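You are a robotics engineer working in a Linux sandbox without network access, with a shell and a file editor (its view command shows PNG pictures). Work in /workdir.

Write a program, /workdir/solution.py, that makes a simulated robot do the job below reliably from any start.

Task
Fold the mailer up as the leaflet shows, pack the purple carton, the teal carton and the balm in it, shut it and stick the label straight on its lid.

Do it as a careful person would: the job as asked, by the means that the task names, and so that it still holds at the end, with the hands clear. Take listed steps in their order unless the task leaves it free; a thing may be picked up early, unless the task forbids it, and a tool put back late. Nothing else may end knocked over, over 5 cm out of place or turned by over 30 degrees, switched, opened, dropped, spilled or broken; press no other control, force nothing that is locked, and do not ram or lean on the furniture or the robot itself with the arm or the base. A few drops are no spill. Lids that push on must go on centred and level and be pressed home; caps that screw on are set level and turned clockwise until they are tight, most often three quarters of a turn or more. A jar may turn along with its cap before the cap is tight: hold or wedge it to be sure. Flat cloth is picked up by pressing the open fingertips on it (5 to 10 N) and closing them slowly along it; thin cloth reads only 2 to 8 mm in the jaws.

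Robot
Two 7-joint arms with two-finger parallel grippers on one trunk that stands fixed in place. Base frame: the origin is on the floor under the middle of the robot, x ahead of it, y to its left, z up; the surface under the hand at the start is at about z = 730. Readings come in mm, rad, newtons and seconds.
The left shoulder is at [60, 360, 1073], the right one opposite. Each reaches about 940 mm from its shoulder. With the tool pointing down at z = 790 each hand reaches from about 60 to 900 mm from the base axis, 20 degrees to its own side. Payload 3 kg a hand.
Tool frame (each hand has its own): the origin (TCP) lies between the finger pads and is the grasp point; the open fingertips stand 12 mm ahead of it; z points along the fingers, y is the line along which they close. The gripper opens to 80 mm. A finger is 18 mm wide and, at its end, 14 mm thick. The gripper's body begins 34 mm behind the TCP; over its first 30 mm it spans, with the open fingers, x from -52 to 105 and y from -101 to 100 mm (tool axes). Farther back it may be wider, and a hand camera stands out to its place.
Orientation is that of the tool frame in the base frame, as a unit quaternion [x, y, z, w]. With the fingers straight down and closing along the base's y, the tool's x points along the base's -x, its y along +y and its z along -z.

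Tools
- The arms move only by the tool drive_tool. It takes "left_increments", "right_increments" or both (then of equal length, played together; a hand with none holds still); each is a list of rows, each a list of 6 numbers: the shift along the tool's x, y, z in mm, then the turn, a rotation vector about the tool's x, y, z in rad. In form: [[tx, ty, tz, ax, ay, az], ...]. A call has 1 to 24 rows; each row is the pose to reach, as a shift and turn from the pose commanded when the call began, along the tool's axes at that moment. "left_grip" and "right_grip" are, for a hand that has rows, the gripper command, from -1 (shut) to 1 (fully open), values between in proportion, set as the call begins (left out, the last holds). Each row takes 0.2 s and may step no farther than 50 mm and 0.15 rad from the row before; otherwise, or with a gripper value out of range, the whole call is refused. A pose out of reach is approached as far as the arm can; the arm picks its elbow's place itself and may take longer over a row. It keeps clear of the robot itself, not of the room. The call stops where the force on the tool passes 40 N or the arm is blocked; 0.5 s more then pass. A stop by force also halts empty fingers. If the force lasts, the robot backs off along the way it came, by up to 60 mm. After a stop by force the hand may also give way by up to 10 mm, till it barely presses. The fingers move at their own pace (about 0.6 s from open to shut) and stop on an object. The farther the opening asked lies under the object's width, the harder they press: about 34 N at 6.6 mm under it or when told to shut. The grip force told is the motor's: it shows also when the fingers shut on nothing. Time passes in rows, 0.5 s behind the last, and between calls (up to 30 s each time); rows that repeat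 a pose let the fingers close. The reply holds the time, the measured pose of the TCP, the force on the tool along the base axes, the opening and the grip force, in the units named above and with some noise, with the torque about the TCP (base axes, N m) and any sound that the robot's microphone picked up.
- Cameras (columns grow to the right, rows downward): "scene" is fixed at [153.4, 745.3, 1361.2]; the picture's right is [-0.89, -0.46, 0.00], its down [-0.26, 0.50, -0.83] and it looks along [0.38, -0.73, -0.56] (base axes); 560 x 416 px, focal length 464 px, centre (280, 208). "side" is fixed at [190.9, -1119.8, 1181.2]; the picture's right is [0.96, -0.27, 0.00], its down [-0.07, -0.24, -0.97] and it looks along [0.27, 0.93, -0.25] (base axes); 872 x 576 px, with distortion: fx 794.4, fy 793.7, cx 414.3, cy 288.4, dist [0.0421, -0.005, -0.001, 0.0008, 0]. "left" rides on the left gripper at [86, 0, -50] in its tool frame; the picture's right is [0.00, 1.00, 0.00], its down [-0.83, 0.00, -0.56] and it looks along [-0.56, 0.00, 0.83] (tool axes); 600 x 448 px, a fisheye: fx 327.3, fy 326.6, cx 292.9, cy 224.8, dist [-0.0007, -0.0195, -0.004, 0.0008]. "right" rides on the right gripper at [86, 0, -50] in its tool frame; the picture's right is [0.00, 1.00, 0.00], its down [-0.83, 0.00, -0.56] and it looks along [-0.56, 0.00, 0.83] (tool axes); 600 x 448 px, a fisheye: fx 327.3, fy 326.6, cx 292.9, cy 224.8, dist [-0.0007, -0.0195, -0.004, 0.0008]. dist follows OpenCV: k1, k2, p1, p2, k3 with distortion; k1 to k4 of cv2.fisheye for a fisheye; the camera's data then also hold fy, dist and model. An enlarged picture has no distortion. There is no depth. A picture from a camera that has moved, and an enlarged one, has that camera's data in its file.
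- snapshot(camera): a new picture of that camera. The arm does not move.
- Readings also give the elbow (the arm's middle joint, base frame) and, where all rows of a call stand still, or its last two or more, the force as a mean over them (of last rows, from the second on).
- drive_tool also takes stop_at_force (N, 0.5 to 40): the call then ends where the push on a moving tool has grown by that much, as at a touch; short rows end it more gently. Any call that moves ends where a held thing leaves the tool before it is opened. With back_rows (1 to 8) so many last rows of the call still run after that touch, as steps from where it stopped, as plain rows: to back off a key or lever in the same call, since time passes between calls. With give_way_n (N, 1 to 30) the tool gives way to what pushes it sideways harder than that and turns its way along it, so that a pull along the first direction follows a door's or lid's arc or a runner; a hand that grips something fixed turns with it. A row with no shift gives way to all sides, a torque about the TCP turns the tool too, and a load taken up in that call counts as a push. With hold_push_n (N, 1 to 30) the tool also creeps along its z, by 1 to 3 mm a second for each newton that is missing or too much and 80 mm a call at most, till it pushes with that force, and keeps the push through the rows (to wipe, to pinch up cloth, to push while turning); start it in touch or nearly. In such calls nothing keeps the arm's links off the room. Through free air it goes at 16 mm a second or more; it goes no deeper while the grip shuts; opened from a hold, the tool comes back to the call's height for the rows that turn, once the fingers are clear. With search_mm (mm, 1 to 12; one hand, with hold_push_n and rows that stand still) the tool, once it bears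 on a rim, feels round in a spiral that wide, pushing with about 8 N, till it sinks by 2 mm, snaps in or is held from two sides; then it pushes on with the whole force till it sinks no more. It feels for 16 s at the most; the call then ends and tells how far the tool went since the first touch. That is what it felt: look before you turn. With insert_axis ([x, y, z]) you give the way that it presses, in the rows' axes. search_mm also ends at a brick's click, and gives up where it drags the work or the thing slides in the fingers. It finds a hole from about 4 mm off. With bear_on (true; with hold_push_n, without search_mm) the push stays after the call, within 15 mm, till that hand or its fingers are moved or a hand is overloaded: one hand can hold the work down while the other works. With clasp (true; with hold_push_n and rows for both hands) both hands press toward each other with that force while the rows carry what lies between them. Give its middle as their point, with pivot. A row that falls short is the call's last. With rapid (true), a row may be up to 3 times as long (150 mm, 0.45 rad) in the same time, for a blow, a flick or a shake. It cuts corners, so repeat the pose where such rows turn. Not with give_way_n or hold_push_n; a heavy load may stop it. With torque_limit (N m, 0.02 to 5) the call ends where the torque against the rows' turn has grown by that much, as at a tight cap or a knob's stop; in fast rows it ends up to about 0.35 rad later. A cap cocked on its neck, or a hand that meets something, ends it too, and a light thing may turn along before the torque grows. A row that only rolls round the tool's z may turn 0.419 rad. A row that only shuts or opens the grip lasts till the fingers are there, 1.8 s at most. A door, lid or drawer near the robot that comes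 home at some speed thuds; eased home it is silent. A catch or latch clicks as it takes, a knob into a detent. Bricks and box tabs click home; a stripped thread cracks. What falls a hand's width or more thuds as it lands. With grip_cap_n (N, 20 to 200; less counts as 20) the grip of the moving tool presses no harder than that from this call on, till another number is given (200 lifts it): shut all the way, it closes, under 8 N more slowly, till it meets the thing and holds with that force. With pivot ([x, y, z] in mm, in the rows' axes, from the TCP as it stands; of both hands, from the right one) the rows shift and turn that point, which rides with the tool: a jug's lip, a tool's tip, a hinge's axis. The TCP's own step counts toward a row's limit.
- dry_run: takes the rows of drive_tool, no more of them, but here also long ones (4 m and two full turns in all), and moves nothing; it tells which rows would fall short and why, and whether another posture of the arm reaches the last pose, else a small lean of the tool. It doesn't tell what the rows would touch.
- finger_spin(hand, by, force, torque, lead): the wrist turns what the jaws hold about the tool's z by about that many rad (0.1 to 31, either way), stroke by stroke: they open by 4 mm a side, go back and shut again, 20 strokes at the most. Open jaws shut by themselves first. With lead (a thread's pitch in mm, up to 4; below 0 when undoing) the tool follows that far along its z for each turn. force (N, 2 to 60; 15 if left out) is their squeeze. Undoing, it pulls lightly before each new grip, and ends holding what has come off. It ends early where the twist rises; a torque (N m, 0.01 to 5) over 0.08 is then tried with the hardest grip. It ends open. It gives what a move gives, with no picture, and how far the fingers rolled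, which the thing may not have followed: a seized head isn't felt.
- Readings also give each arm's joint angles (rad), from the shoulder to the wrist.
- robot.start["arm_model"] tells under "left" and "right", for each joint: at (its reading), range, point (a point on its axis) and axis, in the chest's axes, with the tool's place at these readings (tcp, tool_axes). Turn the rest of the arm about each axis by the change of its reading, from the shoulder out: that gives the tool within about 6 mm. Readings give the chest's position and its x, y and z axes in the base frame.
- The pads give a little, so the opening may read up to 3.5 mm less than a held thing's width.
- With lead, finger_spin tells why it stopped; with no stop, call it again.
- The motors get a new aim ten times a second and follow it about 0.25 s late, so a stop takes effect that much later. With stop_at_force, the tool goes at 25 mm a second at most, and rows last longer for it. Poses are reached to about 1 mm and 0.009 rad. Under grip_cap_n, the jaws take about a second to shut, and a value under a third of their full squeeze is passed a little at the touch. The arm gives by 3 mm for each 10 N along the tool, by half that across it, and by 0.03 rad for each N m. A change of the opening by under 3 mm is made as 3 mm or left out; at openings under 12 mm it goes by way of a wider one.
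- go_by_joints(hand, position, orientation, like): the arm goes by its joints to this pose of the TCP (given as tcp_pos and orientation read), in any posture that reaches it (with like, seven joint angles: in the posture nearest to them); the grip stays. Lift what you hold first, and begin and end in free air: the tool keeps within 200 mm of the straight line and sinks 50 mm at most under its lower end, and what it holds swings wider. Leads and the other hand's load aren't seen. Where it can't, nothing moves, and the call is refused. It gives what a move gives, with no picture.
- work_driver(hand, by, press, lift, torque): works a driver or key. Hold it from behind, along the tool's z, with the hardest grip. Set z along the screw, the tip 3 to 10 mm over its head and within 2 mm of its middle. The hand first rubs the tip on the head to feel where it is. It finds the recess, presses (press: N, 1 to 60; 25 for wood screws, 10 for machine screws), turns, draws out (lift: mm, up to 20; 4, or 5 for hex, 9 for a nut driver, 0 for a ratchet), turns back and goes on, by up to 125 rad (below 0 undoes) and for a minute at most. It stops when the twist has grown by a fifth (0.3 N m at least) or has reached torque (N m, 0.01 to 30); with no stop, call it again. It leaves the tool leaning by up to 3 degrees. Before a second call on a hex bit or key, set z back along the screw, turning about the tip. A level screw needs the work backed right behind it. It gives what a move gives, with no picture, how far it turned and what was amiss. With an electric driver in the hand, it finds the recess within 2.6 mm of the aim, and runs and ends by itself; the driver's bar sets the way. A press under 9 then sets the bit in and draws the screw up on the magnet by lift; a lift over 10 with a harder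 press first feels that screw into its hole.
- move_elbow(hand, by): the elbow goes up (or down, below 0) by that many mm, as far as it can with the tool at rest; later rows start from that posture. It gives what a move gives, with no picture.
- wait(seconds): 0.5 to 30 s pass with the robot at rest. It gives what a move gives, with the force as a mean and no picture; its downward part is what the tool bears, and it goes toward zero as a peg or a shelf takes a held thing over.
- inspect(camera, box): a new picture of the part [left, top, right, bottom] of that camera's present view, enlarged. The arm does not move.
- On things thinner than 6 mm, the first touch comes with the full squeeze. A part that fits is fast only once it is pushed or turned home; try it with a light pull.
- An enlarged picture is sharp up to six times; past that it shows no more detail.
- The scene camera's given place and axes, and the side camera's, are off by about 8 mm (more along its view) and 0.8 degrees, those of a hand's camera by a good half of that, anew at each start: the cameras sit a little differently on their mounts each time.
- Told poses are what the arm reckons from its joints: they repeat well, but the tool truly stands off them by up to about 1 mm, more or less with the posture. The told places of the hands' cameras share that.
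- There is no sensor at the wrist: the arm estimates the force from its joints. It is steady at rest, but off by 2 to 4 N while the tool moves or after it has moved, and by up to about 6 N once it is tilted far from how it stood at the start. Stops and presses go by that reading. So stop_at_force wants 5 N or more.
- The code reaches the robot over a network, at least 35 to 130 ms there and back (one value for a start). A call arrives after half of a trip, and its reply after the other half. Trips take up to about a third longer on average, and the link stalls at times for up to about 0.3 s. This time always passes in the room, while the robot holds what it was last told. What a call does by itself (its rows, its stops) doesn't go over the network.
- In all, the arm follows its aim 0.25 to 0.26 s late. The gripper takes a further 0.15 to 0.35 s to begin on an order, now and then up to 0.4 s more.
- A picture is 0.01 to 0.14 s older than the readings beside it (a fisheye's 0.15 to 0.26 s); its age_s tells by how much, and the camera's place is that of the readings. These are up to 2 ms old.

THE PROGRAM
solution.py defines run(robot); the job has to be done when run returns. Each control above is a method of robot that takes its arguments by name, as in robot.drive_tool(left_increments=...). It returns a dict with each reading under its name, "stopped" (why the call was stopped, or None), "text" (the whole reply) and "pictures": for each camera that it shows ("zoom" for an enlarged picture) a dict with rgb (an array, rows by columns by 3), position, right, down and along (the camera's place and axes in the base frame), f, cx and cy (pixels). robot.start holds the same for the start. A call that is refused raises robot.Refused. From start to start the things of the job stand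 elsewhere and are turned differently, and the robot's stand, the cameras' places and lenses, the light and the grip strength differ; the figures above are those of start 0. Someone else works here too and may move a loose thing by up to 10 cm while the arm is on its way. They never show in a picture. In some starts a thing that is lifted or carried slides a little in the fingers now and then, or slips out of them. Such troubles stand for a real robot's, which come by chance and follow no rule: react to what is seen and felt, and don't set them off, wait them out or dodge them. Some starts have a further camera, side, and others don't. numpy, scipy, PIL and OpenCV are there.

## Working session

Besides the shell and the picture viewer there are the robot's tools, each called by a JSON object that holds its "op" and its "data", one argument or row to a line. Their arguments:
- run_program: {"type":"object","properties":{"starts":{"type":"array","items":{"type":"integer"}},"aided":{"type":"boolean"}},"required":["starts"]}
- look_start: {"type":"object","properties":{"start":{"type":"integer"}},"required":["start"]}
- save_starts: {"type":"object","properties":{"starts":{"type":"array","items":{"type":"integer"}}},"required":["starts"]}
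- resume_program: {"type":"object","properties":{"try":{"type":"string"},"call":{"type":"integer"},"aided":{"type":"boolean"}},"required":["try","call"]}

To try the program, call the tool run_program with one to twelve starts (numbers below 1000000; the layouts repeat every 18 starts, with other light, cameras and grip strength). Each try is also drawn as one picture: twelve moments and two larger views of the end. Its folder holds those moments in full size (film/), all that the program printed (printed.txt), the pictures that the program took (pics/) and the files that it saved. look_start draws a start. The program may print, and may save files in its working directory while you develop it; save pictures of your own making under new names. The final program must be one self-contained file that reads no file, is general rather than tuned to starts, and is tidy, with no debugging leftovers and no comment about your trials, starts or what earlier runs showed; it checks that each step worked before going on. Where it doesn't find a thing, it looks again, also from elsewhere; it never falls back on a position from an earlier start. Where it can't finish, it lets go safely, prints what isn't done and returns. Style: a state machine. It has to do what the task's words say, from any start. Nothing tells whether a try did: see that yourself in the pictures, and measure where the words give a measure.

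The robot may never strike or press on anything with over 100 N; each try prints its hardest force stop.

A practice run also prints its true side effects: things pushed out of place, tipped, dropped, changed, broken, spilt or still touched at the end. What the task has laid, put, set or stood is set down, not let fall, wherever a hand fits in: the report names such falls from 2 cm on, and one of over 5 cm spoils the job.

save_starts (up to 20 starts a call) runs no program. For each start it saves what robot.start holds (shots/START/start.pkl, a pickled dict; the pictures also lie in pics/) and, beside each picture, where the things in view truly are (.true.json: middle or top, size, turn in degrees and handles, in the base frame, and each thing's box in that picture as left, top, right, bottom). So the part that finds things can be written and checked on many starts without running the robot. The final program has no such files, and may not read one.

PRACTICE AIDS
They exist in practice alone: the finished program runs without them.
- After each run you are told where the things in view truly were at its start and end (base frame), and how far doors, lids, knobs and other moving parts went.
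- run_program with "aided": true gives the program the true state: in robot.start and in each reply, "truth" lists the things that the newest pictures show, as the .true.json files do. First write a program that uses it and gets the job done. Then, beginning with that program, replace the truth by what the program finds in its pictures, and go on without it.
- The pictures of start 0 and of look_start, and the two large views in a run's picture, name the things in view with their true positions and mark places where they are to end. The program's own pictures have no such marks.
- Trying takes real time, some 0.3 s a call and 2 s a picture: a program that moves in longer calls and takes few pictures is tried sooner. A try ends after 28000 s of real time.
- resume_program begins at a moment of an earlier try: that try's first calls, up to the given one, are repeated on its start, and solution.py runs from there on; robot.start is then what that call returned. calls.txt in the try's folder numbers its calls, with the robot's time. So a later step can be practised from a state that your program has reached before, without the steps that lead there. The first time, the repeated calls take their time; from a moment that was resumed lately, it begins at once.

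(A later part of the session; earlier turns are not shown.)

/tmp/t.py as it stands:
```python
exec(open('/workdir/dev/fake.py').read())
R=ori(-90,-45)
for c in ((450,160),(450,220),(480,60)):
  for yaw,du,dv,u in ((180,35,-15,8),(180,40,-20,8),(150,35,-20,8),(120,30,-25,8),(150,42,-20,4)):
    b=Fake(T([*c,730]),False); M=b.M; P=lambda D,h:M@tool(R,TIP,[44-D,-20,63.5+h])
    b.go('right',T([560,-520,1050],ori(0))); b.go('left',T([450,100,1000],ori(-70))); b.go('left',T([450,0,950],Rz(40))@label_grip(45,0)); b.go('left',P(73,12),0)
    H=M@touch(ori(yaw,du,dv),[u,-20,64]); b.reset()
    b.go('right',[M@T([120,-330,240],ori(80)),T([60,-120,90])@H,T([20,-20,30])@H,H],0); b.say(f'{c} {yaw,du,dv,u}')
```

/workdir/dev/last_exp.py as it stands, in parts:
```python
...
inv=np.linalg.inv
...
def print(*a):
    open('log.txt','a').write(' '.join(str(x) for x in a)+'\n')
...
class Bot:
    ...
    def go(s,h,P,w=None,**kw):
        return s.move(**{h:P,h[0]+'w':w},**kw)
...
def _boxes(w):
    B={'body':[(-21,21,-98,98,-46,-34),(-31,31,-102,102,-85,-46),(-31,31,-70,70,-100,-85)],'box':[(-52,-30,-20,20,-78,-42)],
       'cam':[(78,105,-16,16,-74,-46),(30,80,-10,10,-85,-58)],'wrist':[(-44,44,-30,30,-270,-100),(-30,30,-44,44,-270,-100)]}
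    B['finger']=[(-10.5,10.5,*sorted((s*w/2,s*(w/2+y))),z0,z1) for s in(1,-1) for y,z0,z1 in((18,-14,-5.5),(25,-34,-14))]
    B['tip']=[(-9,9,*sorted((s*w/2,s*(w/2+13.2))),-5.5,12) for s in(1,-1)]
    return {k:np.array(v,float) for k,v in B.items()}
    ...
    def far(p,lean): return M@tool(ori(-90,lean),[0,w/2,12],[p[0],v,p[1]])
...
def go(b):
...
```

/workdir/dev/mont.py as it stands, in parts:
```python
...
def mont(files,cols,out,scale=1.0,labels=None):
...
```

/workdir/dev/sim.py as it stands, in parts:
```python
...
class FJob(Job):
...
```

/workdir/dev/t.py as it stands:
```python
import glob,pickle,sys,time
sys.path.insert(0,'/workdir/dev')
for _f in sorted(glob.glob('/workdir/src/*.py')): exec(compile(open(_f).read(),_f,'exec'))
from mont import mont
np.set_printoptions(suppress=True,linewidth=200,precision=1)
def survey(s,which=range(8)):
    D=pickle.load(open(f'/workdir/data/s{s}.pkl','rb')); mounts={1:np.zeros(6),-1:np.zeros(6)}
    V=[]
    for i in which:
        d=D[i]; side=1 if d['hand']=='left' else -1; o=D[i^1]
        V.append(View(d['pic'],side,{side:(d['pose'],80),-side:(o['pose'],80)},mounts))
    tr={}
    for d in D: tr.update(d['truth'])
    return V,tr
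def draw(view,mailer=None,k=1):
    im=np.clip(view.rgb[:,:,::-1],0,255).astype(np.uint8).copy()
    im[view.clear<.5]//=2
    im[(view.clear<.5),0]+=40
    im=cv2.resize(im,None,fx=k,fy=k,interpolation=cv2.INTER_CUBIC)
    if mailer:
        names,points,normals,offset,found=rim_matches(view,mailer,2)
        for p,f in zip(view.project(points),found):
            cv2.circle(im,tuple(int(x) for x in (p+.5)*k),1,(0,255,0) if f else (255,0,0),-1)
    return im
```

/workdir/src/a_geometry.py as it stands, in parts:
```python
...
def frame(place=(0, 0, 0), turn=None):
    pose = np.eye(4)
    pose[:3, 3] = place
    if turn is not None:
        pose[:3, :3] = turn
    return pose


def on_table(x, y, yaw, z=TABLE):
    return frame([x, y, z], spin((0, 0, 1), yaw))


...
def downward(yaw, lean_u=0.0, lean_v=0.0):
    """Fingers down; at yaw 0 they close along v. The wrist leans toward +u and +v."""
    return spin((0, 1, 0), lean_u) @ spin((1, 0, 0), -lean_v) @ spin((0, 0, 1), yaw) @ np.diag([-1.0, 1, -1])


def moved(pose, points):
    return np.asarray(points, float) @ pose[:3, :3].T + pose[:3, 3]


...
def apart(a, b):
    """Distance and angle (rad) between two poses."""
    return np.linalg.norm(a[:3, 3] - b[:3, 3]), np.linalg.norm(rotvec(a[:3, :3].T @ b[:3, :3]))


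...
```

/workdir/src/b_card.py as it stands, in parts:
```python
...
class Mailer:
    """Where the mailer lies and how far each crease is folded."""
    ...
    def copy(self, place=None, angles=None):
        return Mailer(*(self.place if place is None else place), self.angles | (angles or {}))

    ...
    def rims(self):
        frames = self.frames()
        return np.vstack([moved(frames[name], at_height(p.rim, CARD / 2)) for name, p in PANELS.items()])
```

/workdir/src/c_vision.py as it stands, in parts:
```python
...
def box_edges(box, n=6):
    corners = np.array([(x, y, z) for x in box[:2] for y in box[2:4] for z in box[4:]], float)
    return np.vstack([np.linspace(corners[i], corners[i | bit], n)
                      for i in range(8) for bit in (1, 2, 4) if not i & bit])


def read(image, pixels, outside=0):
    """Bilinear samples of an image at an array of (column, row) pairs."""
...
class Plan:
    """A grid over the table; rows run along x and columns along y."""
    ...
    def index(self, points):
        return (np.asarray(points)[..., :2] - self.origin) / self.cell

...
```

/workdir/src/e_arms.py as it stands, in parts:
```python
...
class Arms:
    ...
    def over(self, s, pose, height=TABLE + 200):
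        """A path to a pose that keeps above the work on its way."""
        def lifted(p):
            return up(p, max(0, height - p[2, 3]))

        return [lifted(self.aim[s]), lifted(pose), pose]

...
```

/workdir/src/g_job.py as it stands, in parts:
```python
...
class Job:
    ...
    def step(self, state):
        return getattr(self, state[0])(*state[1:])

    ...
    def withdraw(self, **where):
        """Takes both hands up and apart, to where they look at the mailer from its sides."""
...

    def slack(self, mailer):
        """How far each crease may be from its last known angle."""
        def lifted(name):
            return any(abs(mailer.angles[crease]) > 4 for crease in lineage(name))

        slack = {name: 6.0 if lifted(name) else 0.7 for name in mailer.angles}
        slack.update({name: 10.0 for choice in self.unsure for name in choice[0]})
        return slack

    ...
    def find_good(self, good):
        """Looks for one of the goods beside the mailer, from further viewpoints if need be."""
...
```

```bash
        hold = box @ put(downward(-90, -2, 22), [9, 0, 12], [92, 55, 4])

        def lift(a, bite=0.0):
            depth, radius = (7, 62.5 - bite) if a <= 78 else (0, np.interp(a, [78, 110], [55.5, 46]))
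            place = [-HALF_DEPTH - radius * cos(a) - 1.5 * sin(a), -42, 1.5 + radius * sin(a) - 1.5 * cos(a)]
            return box @ put(downward(90, -12, -15), [0, gap / 2, 12 - depth], place)

        self.hover({LEFT: up(hold, 80), RIGHT: up(lift(start, -8), 80)}, {LEFT: 80, RIGHT: gap})
        arms.move({LEFT: up(hold, 8), RIGHT: up(lift(start, -8), 20)})
        arms.press(LEFT, hold, 8)
        self.expect({"front": 85}, sweep_of("front", 0, 100))
        arms.go(RIGHT, [lift(start, bite) for bite in (-8, 0, 3)], step=8)
        angles = [a for a in (5, 10, 15, 20, 30, 40, 50, 60, 70, 78, 90, 100, 110, 120, 130, 152) if a > start]
        arms.go(RIGHT, [lift(a, np.interp(a, [15, 45], [3, 0])) for a in angles], step=8)
        arms.wait(6)
        arms.go(RIGHT, [lift(a) for a in (137, 122, 107, 92)] + [lift(70, -6)], step=14)
        arms.both(lambda s: up(arms.aim[s], 90))
        self.observe()
        self.require(self.angle("front") > 76, "the front wall does not stand")
        return ("move_in",)

    def carry_to(self, goal):
        """Slides the mailer by its front wall, unless it lies near enough."""
        arms, start = self.arms, self.mailer.place
        if np.abs(start[:2] - goal[:2]).max() < 12 and abs(wrap(start[2] - goal[2])) < 4:
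            return
        pinch = front_pinch(RIGHT, -32, self.angle("front"))
        self.hover({RIGHT: up(self.mailer.pose @ pinch, 70)}, 44, grip_cap_n=200)
        arms.go(RIGHT, self.mailer.pose @ pinch, step=15)
        self.pinch(RIGHT)
        arms.go(RIGHT, on_table(*goal) @ pinch, step=10, turn=0.04)
        self.mailer = self.mailer.copy(goal)
        arms.let_go(RIGHT)
        self.observe()
        self.room.update(self.views, self.mailer)

    def pinch(self, s):
        self.arms.grip(s, 0)
        self.require(self.arms.width(s) < 14, "the fingers do not close on the board")

    def move_in(self):
        self.carry_to(self.work_place())
        return ("fold_wings",)

    def fold_wings(self):
        """Both hands squeeze the lid's wings up by their edges, then push them over."""
        arms, box, u, length, gap = self.arms, self.mailer.pose, 198, 54, 60

        def least():
            return min(self.angle("wing", s) for s in HAND)

        def edge(s, a, bite):
            place = [u, s * (WING_HINGE + (length - bite) * cos(a) + 1.5 * sin(a)), (length - bite) * sin(a) + 0.5]
            return box @ put(downward(0, 0, s * 4), [0, s * gap / 2, 12], place)

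        def push(s, a, radius, lower=12.0):
            place = [u, s * (WING_HINGE + radius * cos(a) + 1.5 * sin(a)), max(1, 1.5 + radius * sin(a) - 1.5 * cos(a) - lower)]
            return box @ put(downward(-90 * s, 0, s * max(0, a - 90) * 0.2), [-9, 0, 12], place)

        if least() > 80:
            return ("fold_back",)
        if least() < 6:
            self.hover({s: up(edge(s, 0, -6), 60) for s in HAND}, gap)
            arms.both(lambda s: up(edge(s, 0, -6), 6))
            self.expect({("wing", s): 10 for s in HAND}, *(sweep_of(("wing", s), 0, 30) for s in HAND))
            arms.both(lambda s: [edge(s, 0, -6), edge(s, 0, 6.5)], step=4)
            arms.both(lambda s: [edge(s, a, 6.5) for a in (8, 16, 24, 31)], step=5)
            arms.both(lambda s: [edge(s, 20, 1), edge(s, 12, -8), up(edge(s, 12, -8), 35)], step=12)
            self.observe()
            self.require(least() >= 6, "a wing does not rise")
            box = self.mailer.pose
        self.hover({s: up(push(s, 0, length + 6), 60) for s in HAND}, 0)
        arms.both(lambda s: up(push(s, 0, length + 6), 8))
        arms.both(lambda s: push(s, 0, length + 6), step=4)
        self.expect({("wing", s): 96 for s in HAND}, *(sweep_of(("wing", s), 0, 120, 12) for s in HAND))
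        arms.both(lambda s: [push(s, a, length - bite) for a, bite in ((5, 1), (15, 2), (30, 2), (45, 1), (60, 0), (75, 0))]
                  + [push(s, a, 42, 0) for a in (90, 100, 110, 120, 130, 140, 150, 158, 162, 165, 167, 169)], step=8)
        arms.wait(2)
        arms.both(lambda s: [push(s, a, 42, 0) for a in (160, 140, 120, 100, 80)] + [up(push(s, 80, 42, 0), 40)], step=16)
        self.observe()
        self.require(least() > 80, "a wing does not stand")
        return ("fold_back",)

    def fold_back(self):
        """One hand holds the base down; the other carries the lid over it by a wing, which creases the back wall."""
        if self.angle("back") > 58:
            return ("fold_ears", RIGHT)
        arms, box = self.arms, self.mailer.pose
        start, slope = self.angle("back"), self.angle("back") + self.angle("lid")
        hold = box @ put(downward(0, -6), [9, 0, 12], [-27, -42, 3])

        def wing(back, lid_slope=0.0):
            return box @ lid_frame(back, lid_slope) @ put(downward(0, 24), TIP, [LID_HINGE + 52, WING_HINGE, 23])

        self.hover({LEFT: up(wing(start, slope), 80), RIGHT: up(hold, 100)}, {LEFT: 40, RIGHT: 80})
        arms.move({LEFT: wing(start, slope), RIGHT: up(hold, 10)}, step=15)
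        self.pinch(LEFT)
        arms.press(RIGHT, hold, 10)
        self.expect({"back": 72, "lid": -88, ("wing", LEFT): 90},
                    [{"back": a, "lid": s - a} for a in range(0, 91, 9) for s in (0, -10, -18) if s * -4 <= a])
        arms.go(LEFT, [wing(a) for a in (8, 16, 24, 32, 40, 50, 65, 80, 100, 115, 128, 140, 150) if a > start], step=8)
        arms.wait(7)
        arms.go(LEFT, [wing(a) for a in (130, 110, 90)], step=10)
        arms.let_go(LEFT)
        arms.go(RIGHT, up(hold, 110))
        self.observe()
        self.require(self.angle("back") > 58, "the back wall does not stand")
        return ("fold_ears", RIGHT)

    def fold_ears(self, s):
        """One hand holds the far side flap down while the other twists both ears of a side in."""
        def standing_out():
            return [end for end in (FRONT, BACK) if self.angle("ear", s, end) < 60]

        if standing_out():
            arms = self.arms
            hold = self.mailer.pose @ put(downward(90 * s, 0, s * 15), [-9, 0, 12], [0, -s * 195, CARD])
            self.hover({-s: up(hold, 90)}, 80)
            arms.go(-s, up(hold, 12))
            arms.press(-s, hold, 8)
            for end in standing_out():
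                self.twist_ear(s, end)
            arms.go(-s, up(hold, 110))
            self.observe()
            self.require(not standing_out(), "an ear still stands out")
        return ("fold_ears", LEFT) if s == RIGHT else ("crease_side", RIGHT)

    def twist_ear(self, s, end):
        arms, box, wall, now = self.arms, self.mailer.pose, self.angle(WALL[end]), self.angle("ear", s, end)
        yaw, lean, least = {(LEFT, BACK): (-90, 12, -15), (RIGHT, BACK): (90, 12, -15),
                            (LEFT, FRONT): (90, 0, 14), (RIGHT, FRONT): (90, 0, -4)}[s, end]
        start = max(now, least)

        def ear(turn, wall_angle=87.0):
            swing = about((0, 0, s * end), (end * HALF_DEPTH, s * EAR_HINGE, 0), turn)
            return box @ wall_frame(end, wall_angle) @ swing @ put(
                downward(yaw, 0, s * lean), TIP, [end * HALF_DEPTH, s * (EAR_HINGE + 34), 40])

        above = up(ear(start, wall + 3), 75)
        path = arms.over(s, above, TABLE + 150)
        if apart(path[0], above)[1] > 2.4:
            path.insert(1, frame(between(path[0], path[1], 0.5)[:3, 3], downward(0)))
        arms.go(s, path, 60)
        arms.go(s, ear(start, wall + 3), step=15)
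        self.pinch(s)
        self.expect({("ear", s, end): 81}, sweep_of(("ear", s, end), -9, 90, 15))
        arms.go(s, [ear(a) for a in np.linspace(start, 140, 9)], turn=0.13)
        arms.wait(5)
        arms.go(s, [ear(a) for a in np.linspace(140, 84, 4)])
        arms.let_go(s, 24)

    def crease_side(self, s):
        """Rolls the box over a side's crease by its front wall, so that the side flap stays lifted."""
        if self.angle("outer", s) < 22:
            arms, box = self.arms, self.mailer.pose
            pinch = front_pinch(LEFT, -s * 45, self.angle("front") + 1, z=17)

            def rolled(a):
                return box @ up(about((-s, 0, 0), (0, s * HALF_WIDTH, CARD / 2), a) @ pinch, -2 * min(1, a / 20))

            aside = frame([450, box[1, 3] - 540, 1010], downward(60))
            arms.go(RIGHT, aside)
            self.hover({LEFT: up(rolled(0), 90)}, 40)
            arms.go(LEFT, up(rolled(0), 12), step=20)
            arms.go(LEFT, rolled(0), step=6)
            self.pinch(LEFT)
            self.expect({("outer", s): 39}, sweep_of(("outer", s), 0, 60))
            arms.go(LEFT, [rolled(a) for a in range(8, 81, 8)], step=14)
            arms.wait(6)
            arms.go(LEFT, [rolled(a) for a in range(72, -1, -8)], step=22)
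            arms.let_go(LEFT, rise=65)
            self.observe()
            self.require(self.angle("outer", s) >= 22, "a side flap stays flat")
        return ("crease_side", LEFT) if s == RIGHT else ("roll_side", RIGHT)

    def roll_side(self, s):
        """Stands a side wall up, rolls its inner half over the ears and presses its tabs home."""
        if not self.locked(s):
            arms, box, helper = self.arms, self.mailer.pose, -s
            back, slope = self.angle("back"), self.angle("back") + self.angle("lid")

            def finger(outer, fold, distance, gap, lean, with_back):
                v, z = side_point(outer, fold, distance)
                return box @ put(downward(0, 0, s * lean), [0, -s * (gap / 2 + FINGER * with_back), 12], [0, s * v, z])

            def wing(a):
                return box @ lid_frame(a, slope + a - back) @ put(downward(0, 22), TIP, [LID_HINGE + 54, helper * WING_HINGE, 22])

            hold = box @ front_pinch(helper, helper * 66, 89, 8, 38)
            start = finger(min(30, self.angle("outer", s) - 6), 0, 64, 0, 0, 1)
            self.hover({helper: up(hold, 70), s: up(start, 80)}, {helper: 44, s: 0}, grip_cap_n=200)
            arms.move({helper: hold, s: start}, step=15)
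            self.pinch(helper)
            arms.go(helper, up(hold, -2))
            self.expect(side_shapes(s)[-1] | {"back": 88, "front": 88, ("ear", s, FRONT): 90, ("ear", s, BACK): 90}, side_shapes(s))
            arms.go(s, [finger(*p, 1) for p in ((39, 0, 50, 0, 0), (55, 2, 50, 0, 4), (70, 6, 51, 0, 8), (85, 12, 52, 0, 12))], step=8)
            arms.go(s, [finger(87, fold, 52, 64, 15, 1) for fold in (30, 45, 60)], 64, step=6)
            if back < 83:
                arms.let_go(helper, rise=75)
                arms.go(helper, up(wing(back), 70), 40)
                arms.go(helper, wing(back), step=15)
                self.pinch(helper)
                arms.go(helper, wing(91), step=8)
            arms.go(s, [finger(outer, fold, 39, 64, 15, 0) for outer, fold in ((87, 78), (87, 92), (88, 105))], step=5)
            for fold, distance, gap, lean in ((120, 40, 50, 12), (135, 41, 41, 9), (150, 41, 33, 6), (165, 40, 23, 2)):
                arms.go(s, [finger(89, fold, distance, gap, lean, 0)] * 2, gap, step=6)
                if fold == 135 and back >= 83:
                    self.step_aside(helper)
            self.seat(s, held=back < 83)
            self.observe()
            self.require(self.locked(s), "a side wall is not locked")
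        return ("roll_side", LEFT) if s == RIGHT else ("pack", 0)

    def locked(self, s):
        return self.angle("outer", s) > 82 and self.angle("top", s) + self.angle("inner", s) > 160

    def step_aside(self, s, width=30):
        self.arms.grip(s, width)
        clear, axes = drawn_back(self.arms.aim[s], 42), self.mailer.pose[:3, :3]
        self.arms.go(s, [frame(axes @ shift) @ clear for shift in ((0, 0, 0), (0, s * 60, 15), (0, s * 170, 110))])

    def seat(self, s, held):
        """Squeezes a rolled wall flat and pushes it down till its tabs click into their slots."""
        arms, box = self.arms, self.mailer.pose

        def wall(z, rock=0):
            return box @ put(downward(0, rock), TIP, [0, s * 94.7, z])

        arms.go(s, [wall(z) for z in (24, 24, 25, 26)], 0)
        for _ in range(5):
            if arms.width(s) < 10.5:
                break
            arms.go(s, [wall(26, rock) for rock in (4, -4, 0)], turn=0.05)
        arms.go(s, [wall(24)] * 2, grip_cap_n=20)
        for _ in range(3):
            rocking = [arms.aim[s] @ about((0, 1, 0), TIP, a) for a in (0, 0, 0, 0, 0, 0, 2, 4, 2, 0, -2, -4, -2, 0)]
            arms.go(s, rocking, hold_push_n=26)
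            arms.aim[s] = arms.pose(s)
            if "click" in arms.last["text"]:
                break
        arms.go(s, wall(22), step=5, grip_cap_n=200)
        if held:
            self.step_aside(-s)
        arms.grip(s, 26)
        arms.go(s, wall(100))

    def find_good(self, good):
        """Looks for one of the goods beside the mailer, from further viewpoints if need be."""
        plan, views = Plan(self.room.edge, 950, -480, 350, 3), []
        y = self.mailer.place[1] - 310
        for x, yaw in ((640, 0), (680, 120), (560, -50)):
            self.arms.go(RIGHT, self.arms.over(RIGHT, frame([x, y, TABLE + 290], downward(yaw))), 80)
            views += self.pictures([RIGHT])
            if good.find(views, plan, self.mailer):
                return
        raise Trouble(f"the {good.name} is not found")

    def packed(self, good):
        x, y = self.mailer.place[:2]
        if not good.find(self.pictures([RIGHT]), Plan(x - 120, x + 120, y - 140, y + 140, 3), foot=TABLE + CARD):
            return False
        u, v = moved(inv(self.mailer.pose), [*good.place[:2], TABLE])[:2]
        return abs(u) < 35 and abs(v) < 80

    def pack(self, number):
        """Sets one of the goods down in its berth in the box."""
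        arms, good = self.arms, self.goods[number]
        self.find_good(good)
        for _ in range(3):
            seen = good.place
            yaw = (seen[2] + 60) % 180 - 60
            grasp = put(downward(yaw), TIP, [*seen[:2], good.foot + good.size[2] - 11])
            arms.go(RIGHT, arms.over(RIGHT, up(grasp, 100), TABLE + 170), 42, grip_cap_n=20)
            around = Plan(seen[0] - 130, seen[0] + 130, seen[1] - 130, seen[1] + 130, 3)
            self.require(good.find(self.pictures([RIGHT]), around, self.mailer), f"the {good.name} is gone")
            if np.hypot(*(good.place - seen)[:2]) < 8:
                break
        yaw += (good.place[2] - yaw + 90) % 180 - 90
        grasp = put(downward(yaw), TIP, [*good.place[:2], good.foot + good.size[2] - 11])
        arms.go(RIGHT, up(grasp, 25))
        arms.go(RIGHT, grasp, step=10)
        arms.grip(RIGHT, 0)
        self.require(abs(arms.width(RIGHT) - good.size[1]) < 6, f"the {good.name} is not in the fingers")
        berth = self.mailer.pose @ put(downward(0), TIP, [3, good.berth, 24.5])
        arms.go(RIGHT, [up(grasp, 30)] + arms.over(RIGHT, up(berth, 90), TABLE + 150)[1:] if False else
                arms.over(RIGHT, up(berth, 90), TABLE + 150), step=30)
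        self.require(arms.width(RIGHT) > 15, f"the {good.name} has slipped out")
        arms.go(RIGHT, up(berth, 30), step=25)
        arms.go(RIGHT, berth, step=10)
        arms.grip(RIGHT, 33)
        arms.go(RIGHT, [up(berth, 30), up(berth, 170)])
        arms.grip(RIGHT, 80)
        self.require(self.packed(good), f"the {good.name} is not in the box")
        return ("pack", number + 1) if number + 1 < len(self.goods) else ("crease_tuck",)

    def opening(self):
        return 180 - self.angle("back") - self.angle("lid")

    def hold_box(self, other, width):
        """The right hand pinches the right side wall while the left comes to a pose."""
        arms, hold = self.arms, self.mailer.pose @ put(downward(0, -20), TIP, [-38, -94.7, 40])
        self.hover({RIGHT: drawn_back(hold, 80), LEFT: other}, {RIGHT: 30, LEFT: width}, grip_cap_n=200)
        arms.go(RIGHT, hold, step=15)
        self.pinch(RIGHT)
        arms.go(RIGHT, up(hold, -2))

    def crease_tuck(self):
        """Lifts the lid by its tuck flap, pinches the flap and bends it over."""
        self.observe()
        if self.angle("tuck") > 50:
            return ("shut_lid",)
        arms, box, gap, v = self.arms, self.mailer.pose, 56, 40

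        def far(point, lean):
            return box @ lid_finger(point, v, gap / 2, lean)

        def ramp(opening, lean):
            return far(on_tuck(opening, 0, 56) - 15 * lid_way(90 + lean), lean)

        def pinch(opening, fold):
            return box @ lid_finger(on_tuck(opening, fold, 35, 0), v, 0, opening - fold - 90)

        self.hold_box(far((250, 170), 10), gap)
        arms.go(LEFT, far((250, 100), 25))
        self.expect({"tuck": 71, "lid": -73}, sweep_of("lid", -100, -40), sweep_of("tuck", 0, 90, 15))
        arms.go(LEFT, [far((248, 45), 28), ramp(183, 28), ramp(170, 30), ramp(160, 34), ramp(150, 38), pinch(131, 0)], step=12)
        self.pinch(LEFT)
        arms.go(LEFT, [pinch(*p) for p in ((138, 15), (146, 32), (154, 50), (162, 70))], step=12, turn=0.1)
        self.step_aside(RIGHT, 26)
        arms.go(LEFT, [pinch(*p) for p in ((168, 90), (173, 108), (176, 126))], step=12, turn=0.1)
        arms.wait(3)
        arms.go(LEFT, [pinch(168, 100), pinch(160, 75)], step=12)
        arms.grip(LEFT, 30)
        arms.go(LEFT, drawn_back(arms.aim[LEFT], 50))
        self.observe()
        self.require(self.angle("tuck") > 50, "the tuck flap is not creased")
        return ("shut_lid",)

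    def shut_lid(self):
        """Brings the lid over by its tuck flap, steers the flap behind the front wall and presses the lid home."""
        if self.opening() < 6:
            return ("take_label",)
        arms, box = self.arms, self.mailer.pose

        def behind(opening, fold, v=40.0):
            return box @ lid_finger(on_tuck(opening, fold, 44), v, -20 - FINGER)

        def hooked(opening, fold, v, gap=40):
            return box @ lid_finger(on_tuck(opening, fold, 31), v, -gap / 2)

        def astride(opening, fold, on_flap, on_top):
            flap, top = on_tuck(opening, fold, on_flap), on_lid(opening, on_top)
            slope = math.degrees(math.atan2(*(top - flap)[::-1]))
            return box @ lid_finger((flap + top) / 2, 32, 0, -slope), np.linalg.norm(top - flap)

        def pressing(opening, gap):
            return box @ lid_finger(on_lid(opening, 62), 32, gap / 2)

        self.hold_box(up(behind(170, 55), 60), 40)
        arms.go(LEFT, behind(170, 55), step=15)
        self.expect({"lid": 90, "back": 90, "tuck": 89}, sweep_of("lid", -90, 90))
        arms.go(LEFT, [behind(*p) for p in ((168, 72), (165, 85), (160, 94), (153, 102), (145, 102), (130, 102), (115, 102), (103, 102))]
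                + [hooked(101, 102, 40), hooked(90, 102, 40)], step=10)
        self.step_aside(RIGHT, 26)
        arms.go(LEFT, [hooked(*p) for p in ((85, 101, 40), (78, 96, 37), (70, 90, 34), (62, 86, 32))], step=10)
        stop = box @ put(spin((1, 0, 0), 12) @ downward(180, 42), [-9, 0, 12], [64, -32, 40])
        beside = [frame(box[:3, :3] @ shift) @ stop for shift in ((25, -190, 90), (25, -60, 35), (13, 0, 2))]
        arms.go(RIGHT, [box @ frame([50, -280, 210], downward(70)), box @ frame([110, -270, 190], downward(130))] + beside, 80)
        arms.go(RIGHT, stop, step=5)
        arms.go(LEFT, [hooked(60, 96, 32, 44), hooked(55, 104, 32, 44)], 44, step=10)
        for shape in ((50, 110, 34, 38), (40, 116, 34, 48), (33, 118, 34, 55), (26, 118, 32, 60), (19, 114, 29, 62)):
            pose, gap = astride(*shape)
            arms.go(LEFT, pose, gap, step=5)
        arms.go(LEFT, pressing(17, gap + 14), gap + 14, step=5)
        arms.go(LEFT, [pressing(a, 80) for a in (17, 16, 14, 10, 5, 0, -2, -4)], 80, step=4)
        arms.wait(3)
        arms.go(LEFT, pressing(3, 80), step=2)
        arms.go(LEFT, up(arms.aim[LEFT], 120))
        arms.go(RIGHT, beside[::-1] + [box @ frame([110, -270, 220], downward(130))])
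        self.observe()
        self.require(self.opening() < 6, "the lid does not stay shut")
        return ("take_label",)

    def take_label(self):
        """Pinches the label's free end and peels it off the feeder."""
        arms = self.arms
        arms.go(RIGHT, frame([560, self.room.label[1] - 330, 1050], downward(60)))
        for _ in range(3):
            seen = self.room.label
            arms.go(LEFT, arms.over(LEFT, put(downward(seen[2] - 90), TIP, [seen[0] + 30, seen[1] + 30, TABLE + 210])), 40)
            found = find_label(self.pictures([LEFT]), Plan(seen[0] - 200, seen[0] + 200, seen[1] - 200, seen[1] + 200, 3))
            self.require(found is not None, "the label is not found")
            self.room.label = found
            if np.hypot(*(found - seen)[:2]) < 25:
                break
        grasp = on_table(*self.room.label, TABLE + LABEL_HEIGHT) @ put(downward(-90, -45), TIP, [-31, 0, 0])
        arms.go(LEFT, [up(drawn_back(grasp, 40), 50), drawn_back(grasp, 40)])
        arms.go(LEFT, grasp, step=10)
        arms.grip(LEFT, 0, grip_cap_n=20)
        arms.go(LEFT, up(grasp, 70), step=5)
        return ("stick_label",)

    def stick_label(self):
        """Lays the label on the lid from its far end on, pins it, draws the fingers out and presses it down."""
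        arms, box, (u, v) = self.arms, self.mailer.pose, LABEL_BERTH

        def laying(back, height):
            return box @ put(downward(-90, -45), TIP, [u + 48 - back, v + 2, LID_TOP - 0.5 + height])

        arms.go(LEFT, [up(arms.aim[LEFT], 40), laying(49, 120), laying(49, 70)])
        arms.go(LEFT, [laying(*p) for p in ((49, 58), (53, 53), (61, 44), (67, 33), (71, 22), (73, 12))], step=5)
        lean = downward(180, 38, -15)
        pin = box @ put(lean, lowest_corner(lean), [u + 26, v, LID_TOP])
        beside = [frame(box[:3, :3] @ shift) @ pin for shift in ((60, -120, 90), (20, -20, 30))]
        arms.go(RIGHT, [box @ frame([120, -330, 240], downward(80))] + beside + [up(pin, 8)], 0)
        arms.go(RIGHT, up(pin, -4), step=3)
        arms.go(LEFT, [laying(73, 12), laying(70, 15), laying(67.5, 17.5)], 16)
        arms.go(LEFT, laying(100, 17.5), step=3)
        arms.go(LEFT, [laying(115, 50), laying(100, 150)], step=20)
        arms.swing(LEFT, self.lookout(LEFT, side=280, height=300))
        arms.go(RIGHT, up(pin, 40))
        for along in (34, 16, -2, -20, -37):
            touch = box @ put(downward(180), TIP, [u + along, v, LID_TOP - 0.5])
            arms.go(RIGHT, [up(touch, 20), up(touch, 8)], 18, step=20)
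            arms.go(RIGHT, [up(touch, -4)] * 2, step=4)
            arms.go(RIGHT, up(touch, 20))
        self.observe()
        return None


def run(robot):
    Job(robot).run()
E
python - <<'E'
s=open('/workdir/src/g_job.py').read()
s=s.replace('''        arms.go(RIGHT, [up(grasp, 30)] + arms.over(RIGHT, up(berth, 90), TABLE + 150)[1:] if False else
                arms.over(RIGHT, up(berth, 90), TABLE + 150), step=30)
''','''        arms.go(RIGHT, arms.over(RIGHT, up(berth, 90), TABLE + 150), step=30)
''')
open('/workdir/src/g_job.py','w').write(s)
s=open('/workdir/src/c_vision.py').read()
a=s.index('    def find(self, views, plan):'); b=s.index('TRAY = 6.0')
s=s[:a]+'''    def find(self, views, plan, not_in=None, foot=TABLE + TRAY):
        """Looks for its top within a plan, leaving out what lies in a mailer; tells whether it is there."""
        length, width, height = self.size
        top = [rectangle(-length / 2, length / 2, -width / 2, width / 2)]
        wider = [rectangle(-length / 2 - 12, length / 2 + 12, -width / 2 - 12, width / 2 + 12)]
        colour = plan.from_above(views, foot + height, self.colour)
        if not_in:
            colour *= 1 - plan.paint([moved(not_in.pose, at_height(rectangle(-70, 70, -100, 100), 0))])
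        self.score, place = plan.best_place(colour, [top, wider], lambda own, both: own - both, range(-90, 90, 6))
        if self.score < 0.17:
            return False
        for reach in (7, 3):
            place, _ = fit_rectangle(views, place, (length, width), foot + height, reach)
        self.place, self.foot = place, foot
        return True


'''+s[b:]
s=s.replace('''TRAY = 6.0  # thickness of the tray that the goods stand on
LABEL, LABEL_HEIGHT = (90.0, 60.0), 75.0
FEEDER = rectangle(-50, 100, -62, 62)  # in the label's frame, whose x runs from the free end inward


''','')
s=s.replace('''for the board and for the mat
''','''for the board and for the mat
TRAY = 6.0  # thickness of the tray that the goods stand on
LABEL, LABEL_HEIGHT = (90.0, 60.0), 75.0
FEEDER = rectangle(-50, 100, -62, 62)  # in the label's frame, whose x runs from the free end inward
''')
open('/workdir/src/c_vision.py','w').write(s)
E
cat > dev/sim.py <<'E'
"offline run of the state machine: kinematics and clearances only"
exec(open('/workdir/dev/t.py').read())
from arm import Arm,gap
import collections
_c=open('/workdir/dev/clear.py').read(); exec(_c[_c.index('def _boxes'):_c.index('def card_gaps')])
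PL=pickle.load(open('/workdir/data/places.pkl','rb'))
class FR:
    class Refused(Exception): pass
class FArms(Arms):
    def __init__(s):
        s.A={1:Arm('left'),-1:Arm('right')}; s.aim={k:a.fk(a.q) for k,a in s.A.items()}; s.w={1:80,-1:80}; s.n=0; s.log=[]; s.t=0; s.trace=[]
        s.last={'text':'click','stopped':None}
    def pose(s,k): return s.aim[k]
    def width(s,k): return s.held if s.w[k]==0 else s.w[k]
    held=3
    def wait(s,t): s.t+=t
    def twisted(s,k): q=s.A[k].q; return max(abs(q[0]),abs(q[2]))>1.2
    def swing(s,k,P):
        A=s.A[k]; A.q=A.q0.copy(); X=A.fk(A.q)
        for t in np.linspace(0,1,8)[1:]: A.ik(between(X,P,t),6)
        s.aim[k]=P
    def drive(s,rows,widths,options):
        import inspect
        line=[f for f in inspect.stack(0) if f.filename.endswith('g_job.py') and f.function not in('hover','<lambda>')][0]
        s.w.update({k:v for k,v in widths.items() if v is not None and k in rows[0]}); s.t+=0.2*len(rows)+0.6; s.n+=1
        g=hg=(999,); jm=(9,); err=(0,); done=dict(s.aim)
        for i,row in enumerate(rows):
            s.aim.update(row)
            if i<len(rows)-1 and all(apart(done[k],row[k])[0]<25 and apart(done[k],row[k])[1]<.2 for k in row): continue
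            done=dict(s.aim)
            for k in row:
                err=max(err,(round(s.A[k].ik(row[k],7)),HAND[k][0])); m,j=s.A[k].margin(); jm=min(jm,(round(float(m),2),HAND[k][0]+str(j)))
                s.trace.append((s.state,line.lineno,k,row[k],s.w[k],s.job.mailer.copy() if s.job.mailer else None))
            d,kk=gap(s.A[1],s.A[-1]); g=min(g,(round(d),kk))
            if d<90: d,kk=hands_gap(s.aim[1],s.w[1],s.aim[-1],s.w[-1]); hg=min(hg,(round(d),kk))
        bad=[x for x,c in((('arm',g),g[0]<28),(('hand',hg),hg[0]<8),(('jm',jm),jm[0]<.1),(('err',err),err[0]>2)) if c]
        if bad: s.log.append((s.state,line.lineno,bad))
class FRoom:
    def update(s,*a): pass
    def best_place(s,shape,wish,x=None): return s.p2 if x is None else s.p1
    def route(s,a,b):
        k=int(np.argmin([abs(wrap(p[2]-a[2])) for p in s.r[:-1]])); return [a]+s.r[k+1:]
class FJob(Job):
    def __init__(s,n,p2=None):
        place,p1,P2,edge,lab,r,s.tr=PL[n]; s.arms=FArms(); s.arms.job=s; s.mailer=Mailer(*place); s.unsure=[]; s.views=[]; s.goods=make_goods()
        R=s.room=FRoom(); R.p1,R.p2,R.edge,R.label,R.r=p1,P2 if p2 is None else np.array(p2,float),edge,lab,r
        for g in s.goods:
            def find(*a,g=g,**k): t=s.tr[g.name]; g.place=np.array([*t['centre'][:2],t['yaw']]); return True
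            g.find=find
        global find_label; find_label=lambda *a:R.label
    def pictures(s,*a): return []
    def observe(s): s.withdraw(); s.unsure=[]; s.arms.t+=1
    def confirm(s): s.arms.t+=1
    def packed(s,g): return True
    def step(s,state):
        s.arms.state=state; s.arms.held=26 if state[0]=='pack' else 3
        return Job.step(s,state)
    def recover(s): raise SystemExit('trouble')
def play(n,p2=None,show=True):
    j=FJob(n,p2); j.run(('slide_to_edge',))
    if show:
        print(f'== {n} p1 {j.room.p1[:2]} p2 {j.room.p2[:2]} t={j.arms.t:.0f} calls={j.arms.n}')
        seen={}
        for st,l,b in j.arms.log: seen.setdefault((st,l),b)
        for (st,l),b in seen.items(): print('  ',*st,l,*[f'{k}{v}'.replace(' ','').replace("'",'') for k,v in b])
    return j
if __name__=='__main__':
    for n in sys.argv[1:]: play(int(n))
E
time python dev/sim.py 0 6 14
```

```text
== 0 p1 [440. 165.] p2 [440. 160.] t=567 calls=255
   fold_wings 267 hand(2,body/body)
   fold_ears -1 347 jm(0.07,r7)
   fold_ears 1 343 jm(0.08,l4)
   fold_ears 1 344 jm(0.09,l4)
   crease_side 1 368 jm(0.09,l4)
   crease_side 1 370 jm(0.05,l4)
   roll_side 1 406 arm(22,(5,6))
   roll_side 1 418 arm(22,(5,6))
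   roll_side 1 420 arm(22,(5,6))
   pack 0 490 arm(5,(5,6))
   pack 0 491 arm(5,(5,6))
   crease_tuck 529 jm(0.08,l6)
== 6 p1 [355. 150.] p2 [410. 140.] t=575 calls=262
   slide_to_edge 84 jm(0.09,l4)
   fold_wings 267 hand(2,body/body)
   fold_ears -1 347 jm(0.02,r7)
   fold_ears 1 343 jm(0.01,l4)
   fold_ears 1 344 jm(0.02,l4)
   fold_ears 1 238 jm(0.06,l4)
   fold_ears 1 347 jm(0.08,l4)
   fold_ears 1 350 jm(0.09,l4)
   crease_side -1 363 jm(0.07,l4)
   crease_side -1 371 jm(0.07,l4)
   crease_side -1 84 jm(0.07,l4)
   crease_side 1 368 jm(0.0,l6) err(173,l)
   crease_side 1 370 jm(0.0,l6) err(60,l)
   roll_side -1 391 jm(0.04,l4)
   roll_side -1 392 jm(0.09,l4)
   roll_side -1 399 jm(0.04,l4)
   roll_side 1 406 arm(21,(5,6))
   roll_side 1 418 arm(21,(5,6))
   roll_side 1 420 arm(22,(5,6))
   pack 0 490 arm(12,(5,6))
   pack 0 491 arm(12,(5,6))
   crease_tuck 502 jm(0.03,r7)
   crease_tuck 238 jm(0.03,r7)
   crease_tuck 504 jm(0.03,r7)
   crease_tuck 418 jm(0.03,r7)
   crease_tuck 529 jm(0.07,l6)
   shut_lid 502 jm(0.03,r7)
   shut_lid 238 jm(0.03,r7)
   shut_lid 504 jm(0.03,r7)
   shut_lid 418 jm(0.03,r7)
== 14 p1 [355. 270.] p2 [450. 255.] t=598 calls=269
   fold_wings 267 hand(2,body/body)
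   fold_ears -1 347 jm(0.07,r7)
   fold_ears 1 343 jm(0.09,l4)
   crease_side -1 363 jm(0.05,l4)
   crease_side -1 364 jm(0.08,l4)
   crease_side -1 371 jm(0.05,l4)
   crease_side -1 84 jm(0.05,l4)
   roll_side -1 391 jm(0.08,l4)
   roll_side -1 396 arm(21,(5,8))
   roll_side -1 399 jm(0.08,l4)
   roll_side 1 406 arm(27,(5,6))
   roll_side 1 418 arm(14,(5,6))
   roll_side 1 420 arm(14,(5,6))
   pack 0 485 arm(18,(5,6))
   pack 0 490 arm(-14,(5,6))
   pack 0 491 arm(-14,(5,6))
   pack 1 452 arm(19,(5,6))
   pack 1 490 arm(24,(5,6))
   pack 1 491 arm(24,(5,6))
   crease_tuck 529 jm(0.0,l6)
   shut_lid 567 err(47,r)
   shut_lid 568 err(43,r)
   shut_lid 578 jm(0.0,r2) err(481,r)
   shut_lid 84 jm(0.0,r2) err(515,r)
   take_label 586 jm(0.0,r2) err(522,r)
   stick_label 614 jm(0.0,r2) err(517,r)
   stick_label 615 jm(0.0,r2) err(132,r)
   stick_label 618 jm(0.08,l4)
   stick_label 620 jm(0.0,r2) err(213,r)
   stick_label 623 jm(0.0,r2) err(321,r)
   stick_label 624 jm(0.0,r2) err(282,r)
   stick_label 625 jm(0.0,r2) err(316,r)
   stick_label 84 jm(0.0,r2) err(517,r)
real	0m12.409s
user	0m12.126s
sys	0m0.196s
```

```bash
cd /workdir; python - <<'E'
s=open('/workdir/src/g_job.py').read()
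s=s.replace('''        arms, good = self.arms, self.goods[number]
        self.find_good(good)
''','''        arms, good = self.arms, self.goods[number]
        self.stand_by(LEFT)
        self.find_good(good)
''')
s=s.replace('''            aside = frame([450, box[1, 3] - 540, 1010], downward(60))
            arms.go(RIGHT, aside)
''','''            self.stand_by(RIGHT)
''')
s=s.replace('''        arms.go(RIGHT, frame([560, self.room.label[1] - 330, 1050], downward(60)))
''','''        self.stand_by(RIGHT)
''')
s=s.replace('''    def slack(self, mailer):''','''    def stand_by(self, s):
        """Takes a hand out of the other's way."""
        aside = frame([480, 560 * s, TABLE + 320], downward(-50 * s))
        if apart(self.arms.aim[s], aside)[0] > 20:
            self.arms.go(s, self.arms.over(s, aside)[::2])

    def slack(self, mailer):''')
open('/workdir/src/g_job.py','w').write(s)
E
cat > dev/feas.py <<'E'
import sys; _a=sys.argv[1:]; sys.argv=sys.argv[:1]; __name__='x'
exec(open('/workdir/dev/sim.py').read())
ANG={}
def stage_angles():
    j=FJob(0); st=('slide_to_edge',)
    while st: ANG[st]=dict(j.mailer.angles); st=j.step(st)
stage_angles()
def one(st,x,y,yaw=0,n=0):
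    j=FJob(n); j.mailer=Mailer(x,y,yaw,ANG[st]); j.room.edge=x-100; j.carry_to=lambda g:None; j.arms.state=st; j.withdraw(); j.arms.log=[]; j.step(st)
    if st[0]=='take_label': j.step(('stick_label',))
    return j
def brief(j):
    w={}
    for _,l,b in j.arms.log:
        for k,v in b:
            bad={'arm':30-v[0],'hand':8-v[0],'jm':.1-v[0],'err':v[0]}[k]
            if bad>w.get(k,(-1,))[0]: w[k]=(bad,v,l)
    if 'err' in w: return f"ERR{w['err'][1][0]}{w['err'][1][1]}@{w['err'][2]}"
    return ' '.join(f"{v[1] if k=='jm' else k[0]}:{v[0]}@{l}" for k,(_,v,l) in w.items() if k!='hand' or v[0]<2) or 'ok'
if __name__=='x' and _a:
  for st in ANG:
    if st[0] not in _a or st==('stick_label',) or st[0]=='pack' and st[1]: continue
    print(st)
    for x in ((355,405,455) if st[0]=='fold_front' else (400,430,460,490)):
        print('  ',x,*['%-26s'%brief(one(st,x,y)) for y in (50,120,190,260)])
E
(python dev/feas.py fold_front fold_wings fold_back fold_ears crease_side > /tmp/f1 &  python dev/feas.py roll_side pack crease_tuck shut_lid take_label > /tmp/f2; wait); cat /tmp/f1 /tmp/f2
```

```text
('fold_front',)
   355 ERR44r@78                  ok                         ok                         ok                        
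   405 a:21@215                   ok                         ok                         ok                        
   455 ok                         ok                         ok                         ok                        
('fold_wings',)
   400 ok                         ok                         ok                         ok                        
   430 ok                         ok                         ok                         ok                        
   460 ok                         ok                         ok                         ok                        
   490 ok                         ok                         ok                         ERR21r@282                
('fold_back',)
   400 ok                         ok                         ok                         ok                        
   430 ok                         ok                         ok                         ok                        
   460 ok                         ok                         ok                         ok                        
   490 ok                         ok                         ok                         a:26@84                   
('fold_ears', -1)
   400 r7:0.07@353                r7:0.01@353                r7:0.0@353                 ERR3r@353                 
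   430 ok                         r7:0.07@353                r7:0.04@353                r7:0.03@353               
   460 ok                         ok                         ok                         r7:0.09@353               
   490 ok                         ok                         ok                         ok                        
('fold_ears', 1)
   400 ERR11l@350                 l4:0.0@349                 ERR49l@349                 ERR54l@349                
   430 ERR3l@350                  l4:0.08@349                l4:0.03@349                l4:0.03@349               
   460 l7:0.01@350                ok                         ok                         ok                        
   490 l7:0.08@350                ok                         ok                         ok                        
('crease_side', -1)
   400 ok                         l4:0.08@368                ERR30l@376                 ERR92l@376                
   430 ok                         ok                         l4:0.05@368                ERR11l@376                
   460 ok                         ok                         ok                         l4:0.08@368               
   490 ok                         ok                         ok                         ok                        
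('crease_side', 1)
   400 ERR52l@373                 ERR138l@373                ERR249l@373                ERR358l@373               
   430 ERR62l@373                 l4:0.05@375                l4:0.02@375                l4:0.06@373               
   460 ok                         ok                         ok                         ok                        
   490 ok                         ok                         ok                         ok                        
('roll_side', -1)
   400 ok                         l4:0.04@396                ERR33l@396                 ERR63l@396                
   430 ok                         ok                         l4:0.05@396                l4:0.02@396 a:7@401       
   460 ok                         ok                         ok                         a:26@401                  
   490 ok                         ok                         ok                         ok                        
('roll_side', 1)
   400 r4:0.05@425                a:24@411                   a:13@411                   a:16@411                  
   430 ok                         ok                         a:16@411                   a:13@411                  
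   460 ok                         ok                         a:21@411                   a:14@411                  
   490 ok                         ok                         a:25@411                   a:15@411                  
('pack', 0)
   400 ok                         ok                         ok                         ok                        
   430 ok                         ok                         ok                         ok                        
   460 ok                         ok                         ok                         ok                        
   490 ok                         ok                         ok                         ok                        
('crease_tuck',)
   400 ERR88r@425                 ERR7r@510                  ERR6l@535                  ERR41l@535                
   430 ERR19r@425                 r7:0.05@508                l6:0.03@535                ERR16l@535                
   460 r7:0.02@510                ok                         l6:0.08@535                l6:0.02@535               
   490 ERR6l@531                  ok                         ok                         l6:0.08@535               
('shut_lid',)
   400 ERR88r@425                 ERR7r@510                  r7:0.08@510                ERR6r@573                 
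   430 ERR19r@425                 r7:0.05@508                ok                         ERR39r@573                
   460 r7:0.02@510                ok                         ERR8r@573                  ERR62r@573                
   490 ok                         ok                         ERR510r@84                 ERR528r@84                
('take_label',)
   400 ok                         ok                         ERR12l@624                 ERR116l@624               
   430 ok                         ok                         l4:0.08@624                l4:0.0@624                
   460 ok                         ok                         ok                         ok                        
   490 ok                         ok                         ok                         ERR529r@84                
```

```bash
cd /workdir; cat > /tmp/a.py <<'E'
import sys; sys.argv=sys.argv[:1]
exec(open('/workdir/dev/feas.py').read())
plan=Plan(-300,400,-350,350,2); ims=[]
groups=[('fold_front',),('fold_wings','fold_back'),('fold_ears','crease_side','roll_side'),('crease_tuck','shut_lid','take_label')]
for g in groups:
    H=np.full(plan.shape,999.); far=np.zeros(plan.shape,np.uint8)
    for st in ANG:
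        if st[0] not in g: continue
        j=one(st,470,130); I=inv(on_table(470,130,0))
        for _,l,k,P,w,m in j.arms.trace:
            if (I@P)[2,3]>190 or (st[0]=='take_label' and (I@P)[1,3]<-150 and k==1): continue
            for bx in np.vstack(list(_boxes(w).values())):
                p=moved(I@P,box_edges(bx,14)); i=np.clip(np.round(plan.index(p)).astype(int),0,349); np.minimum.at(H,(i[:,0],i[:,1]),p[:,2])
                q=p.copy(); q[:,0]-=np.maximum(q[:,2],0)/1.37; i=np.clip(np.round(plan.index(q[q[:,0]>150])).astype(int),0,349); far[i[:,0],i[:,1]]=1
        m=Mailer(0,0,0,ANG[st]); p=m.rims()-[0,0,730]; i=np.round(plan.index(p)).astype(int); np.minimum.at(H,(i[:,0],i[:,1]),p[:,2]*0-5)
        print(st,'card max u %.0f'%p[:,0].max())
    H=cv2.erode(H,np.ones((3,3)))
    im=np.full(plan.shape+(3,),255,np.uint8); im[H<90]=(200,230,255); im[H<78]=(120,180,255); im[H<60]=(60,60,255); im[H<40]=(0,0,140); im[H==-5]=(0,0,0); im[(cv2.dilate(far,np.ones((3,3)))>0)&(H>=90)]=(255,200,150)
    for a in range(-300,400,100):
        im[(a+300)//2,::3]=(0,160,0); im[::3,(a+350)//2%350]=(0,160,0)
    ims.append(cv2.resize(im[::-1,::-1],None,fx=1.3,fy=1.3))
mont(ims,4,'v/a.png')
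E
python /tmp/a.py
```

```text
('fold_front',) card max u 300
('fold_wings',) card max u 300
('fold_back',) card max u 300
('fold_ears', -1) card max u 250
('fold_ears', 1) card max u 250
('crease_side', -1) card max u 250
('crease_side', 1) card max u 250
('roll_side', -1) card max u 250
('roll_side', 1) card max u 240
('crease_tuck',) card max u 240
('shut_lid',) card max u 184
('take_label',) card max u 63
```

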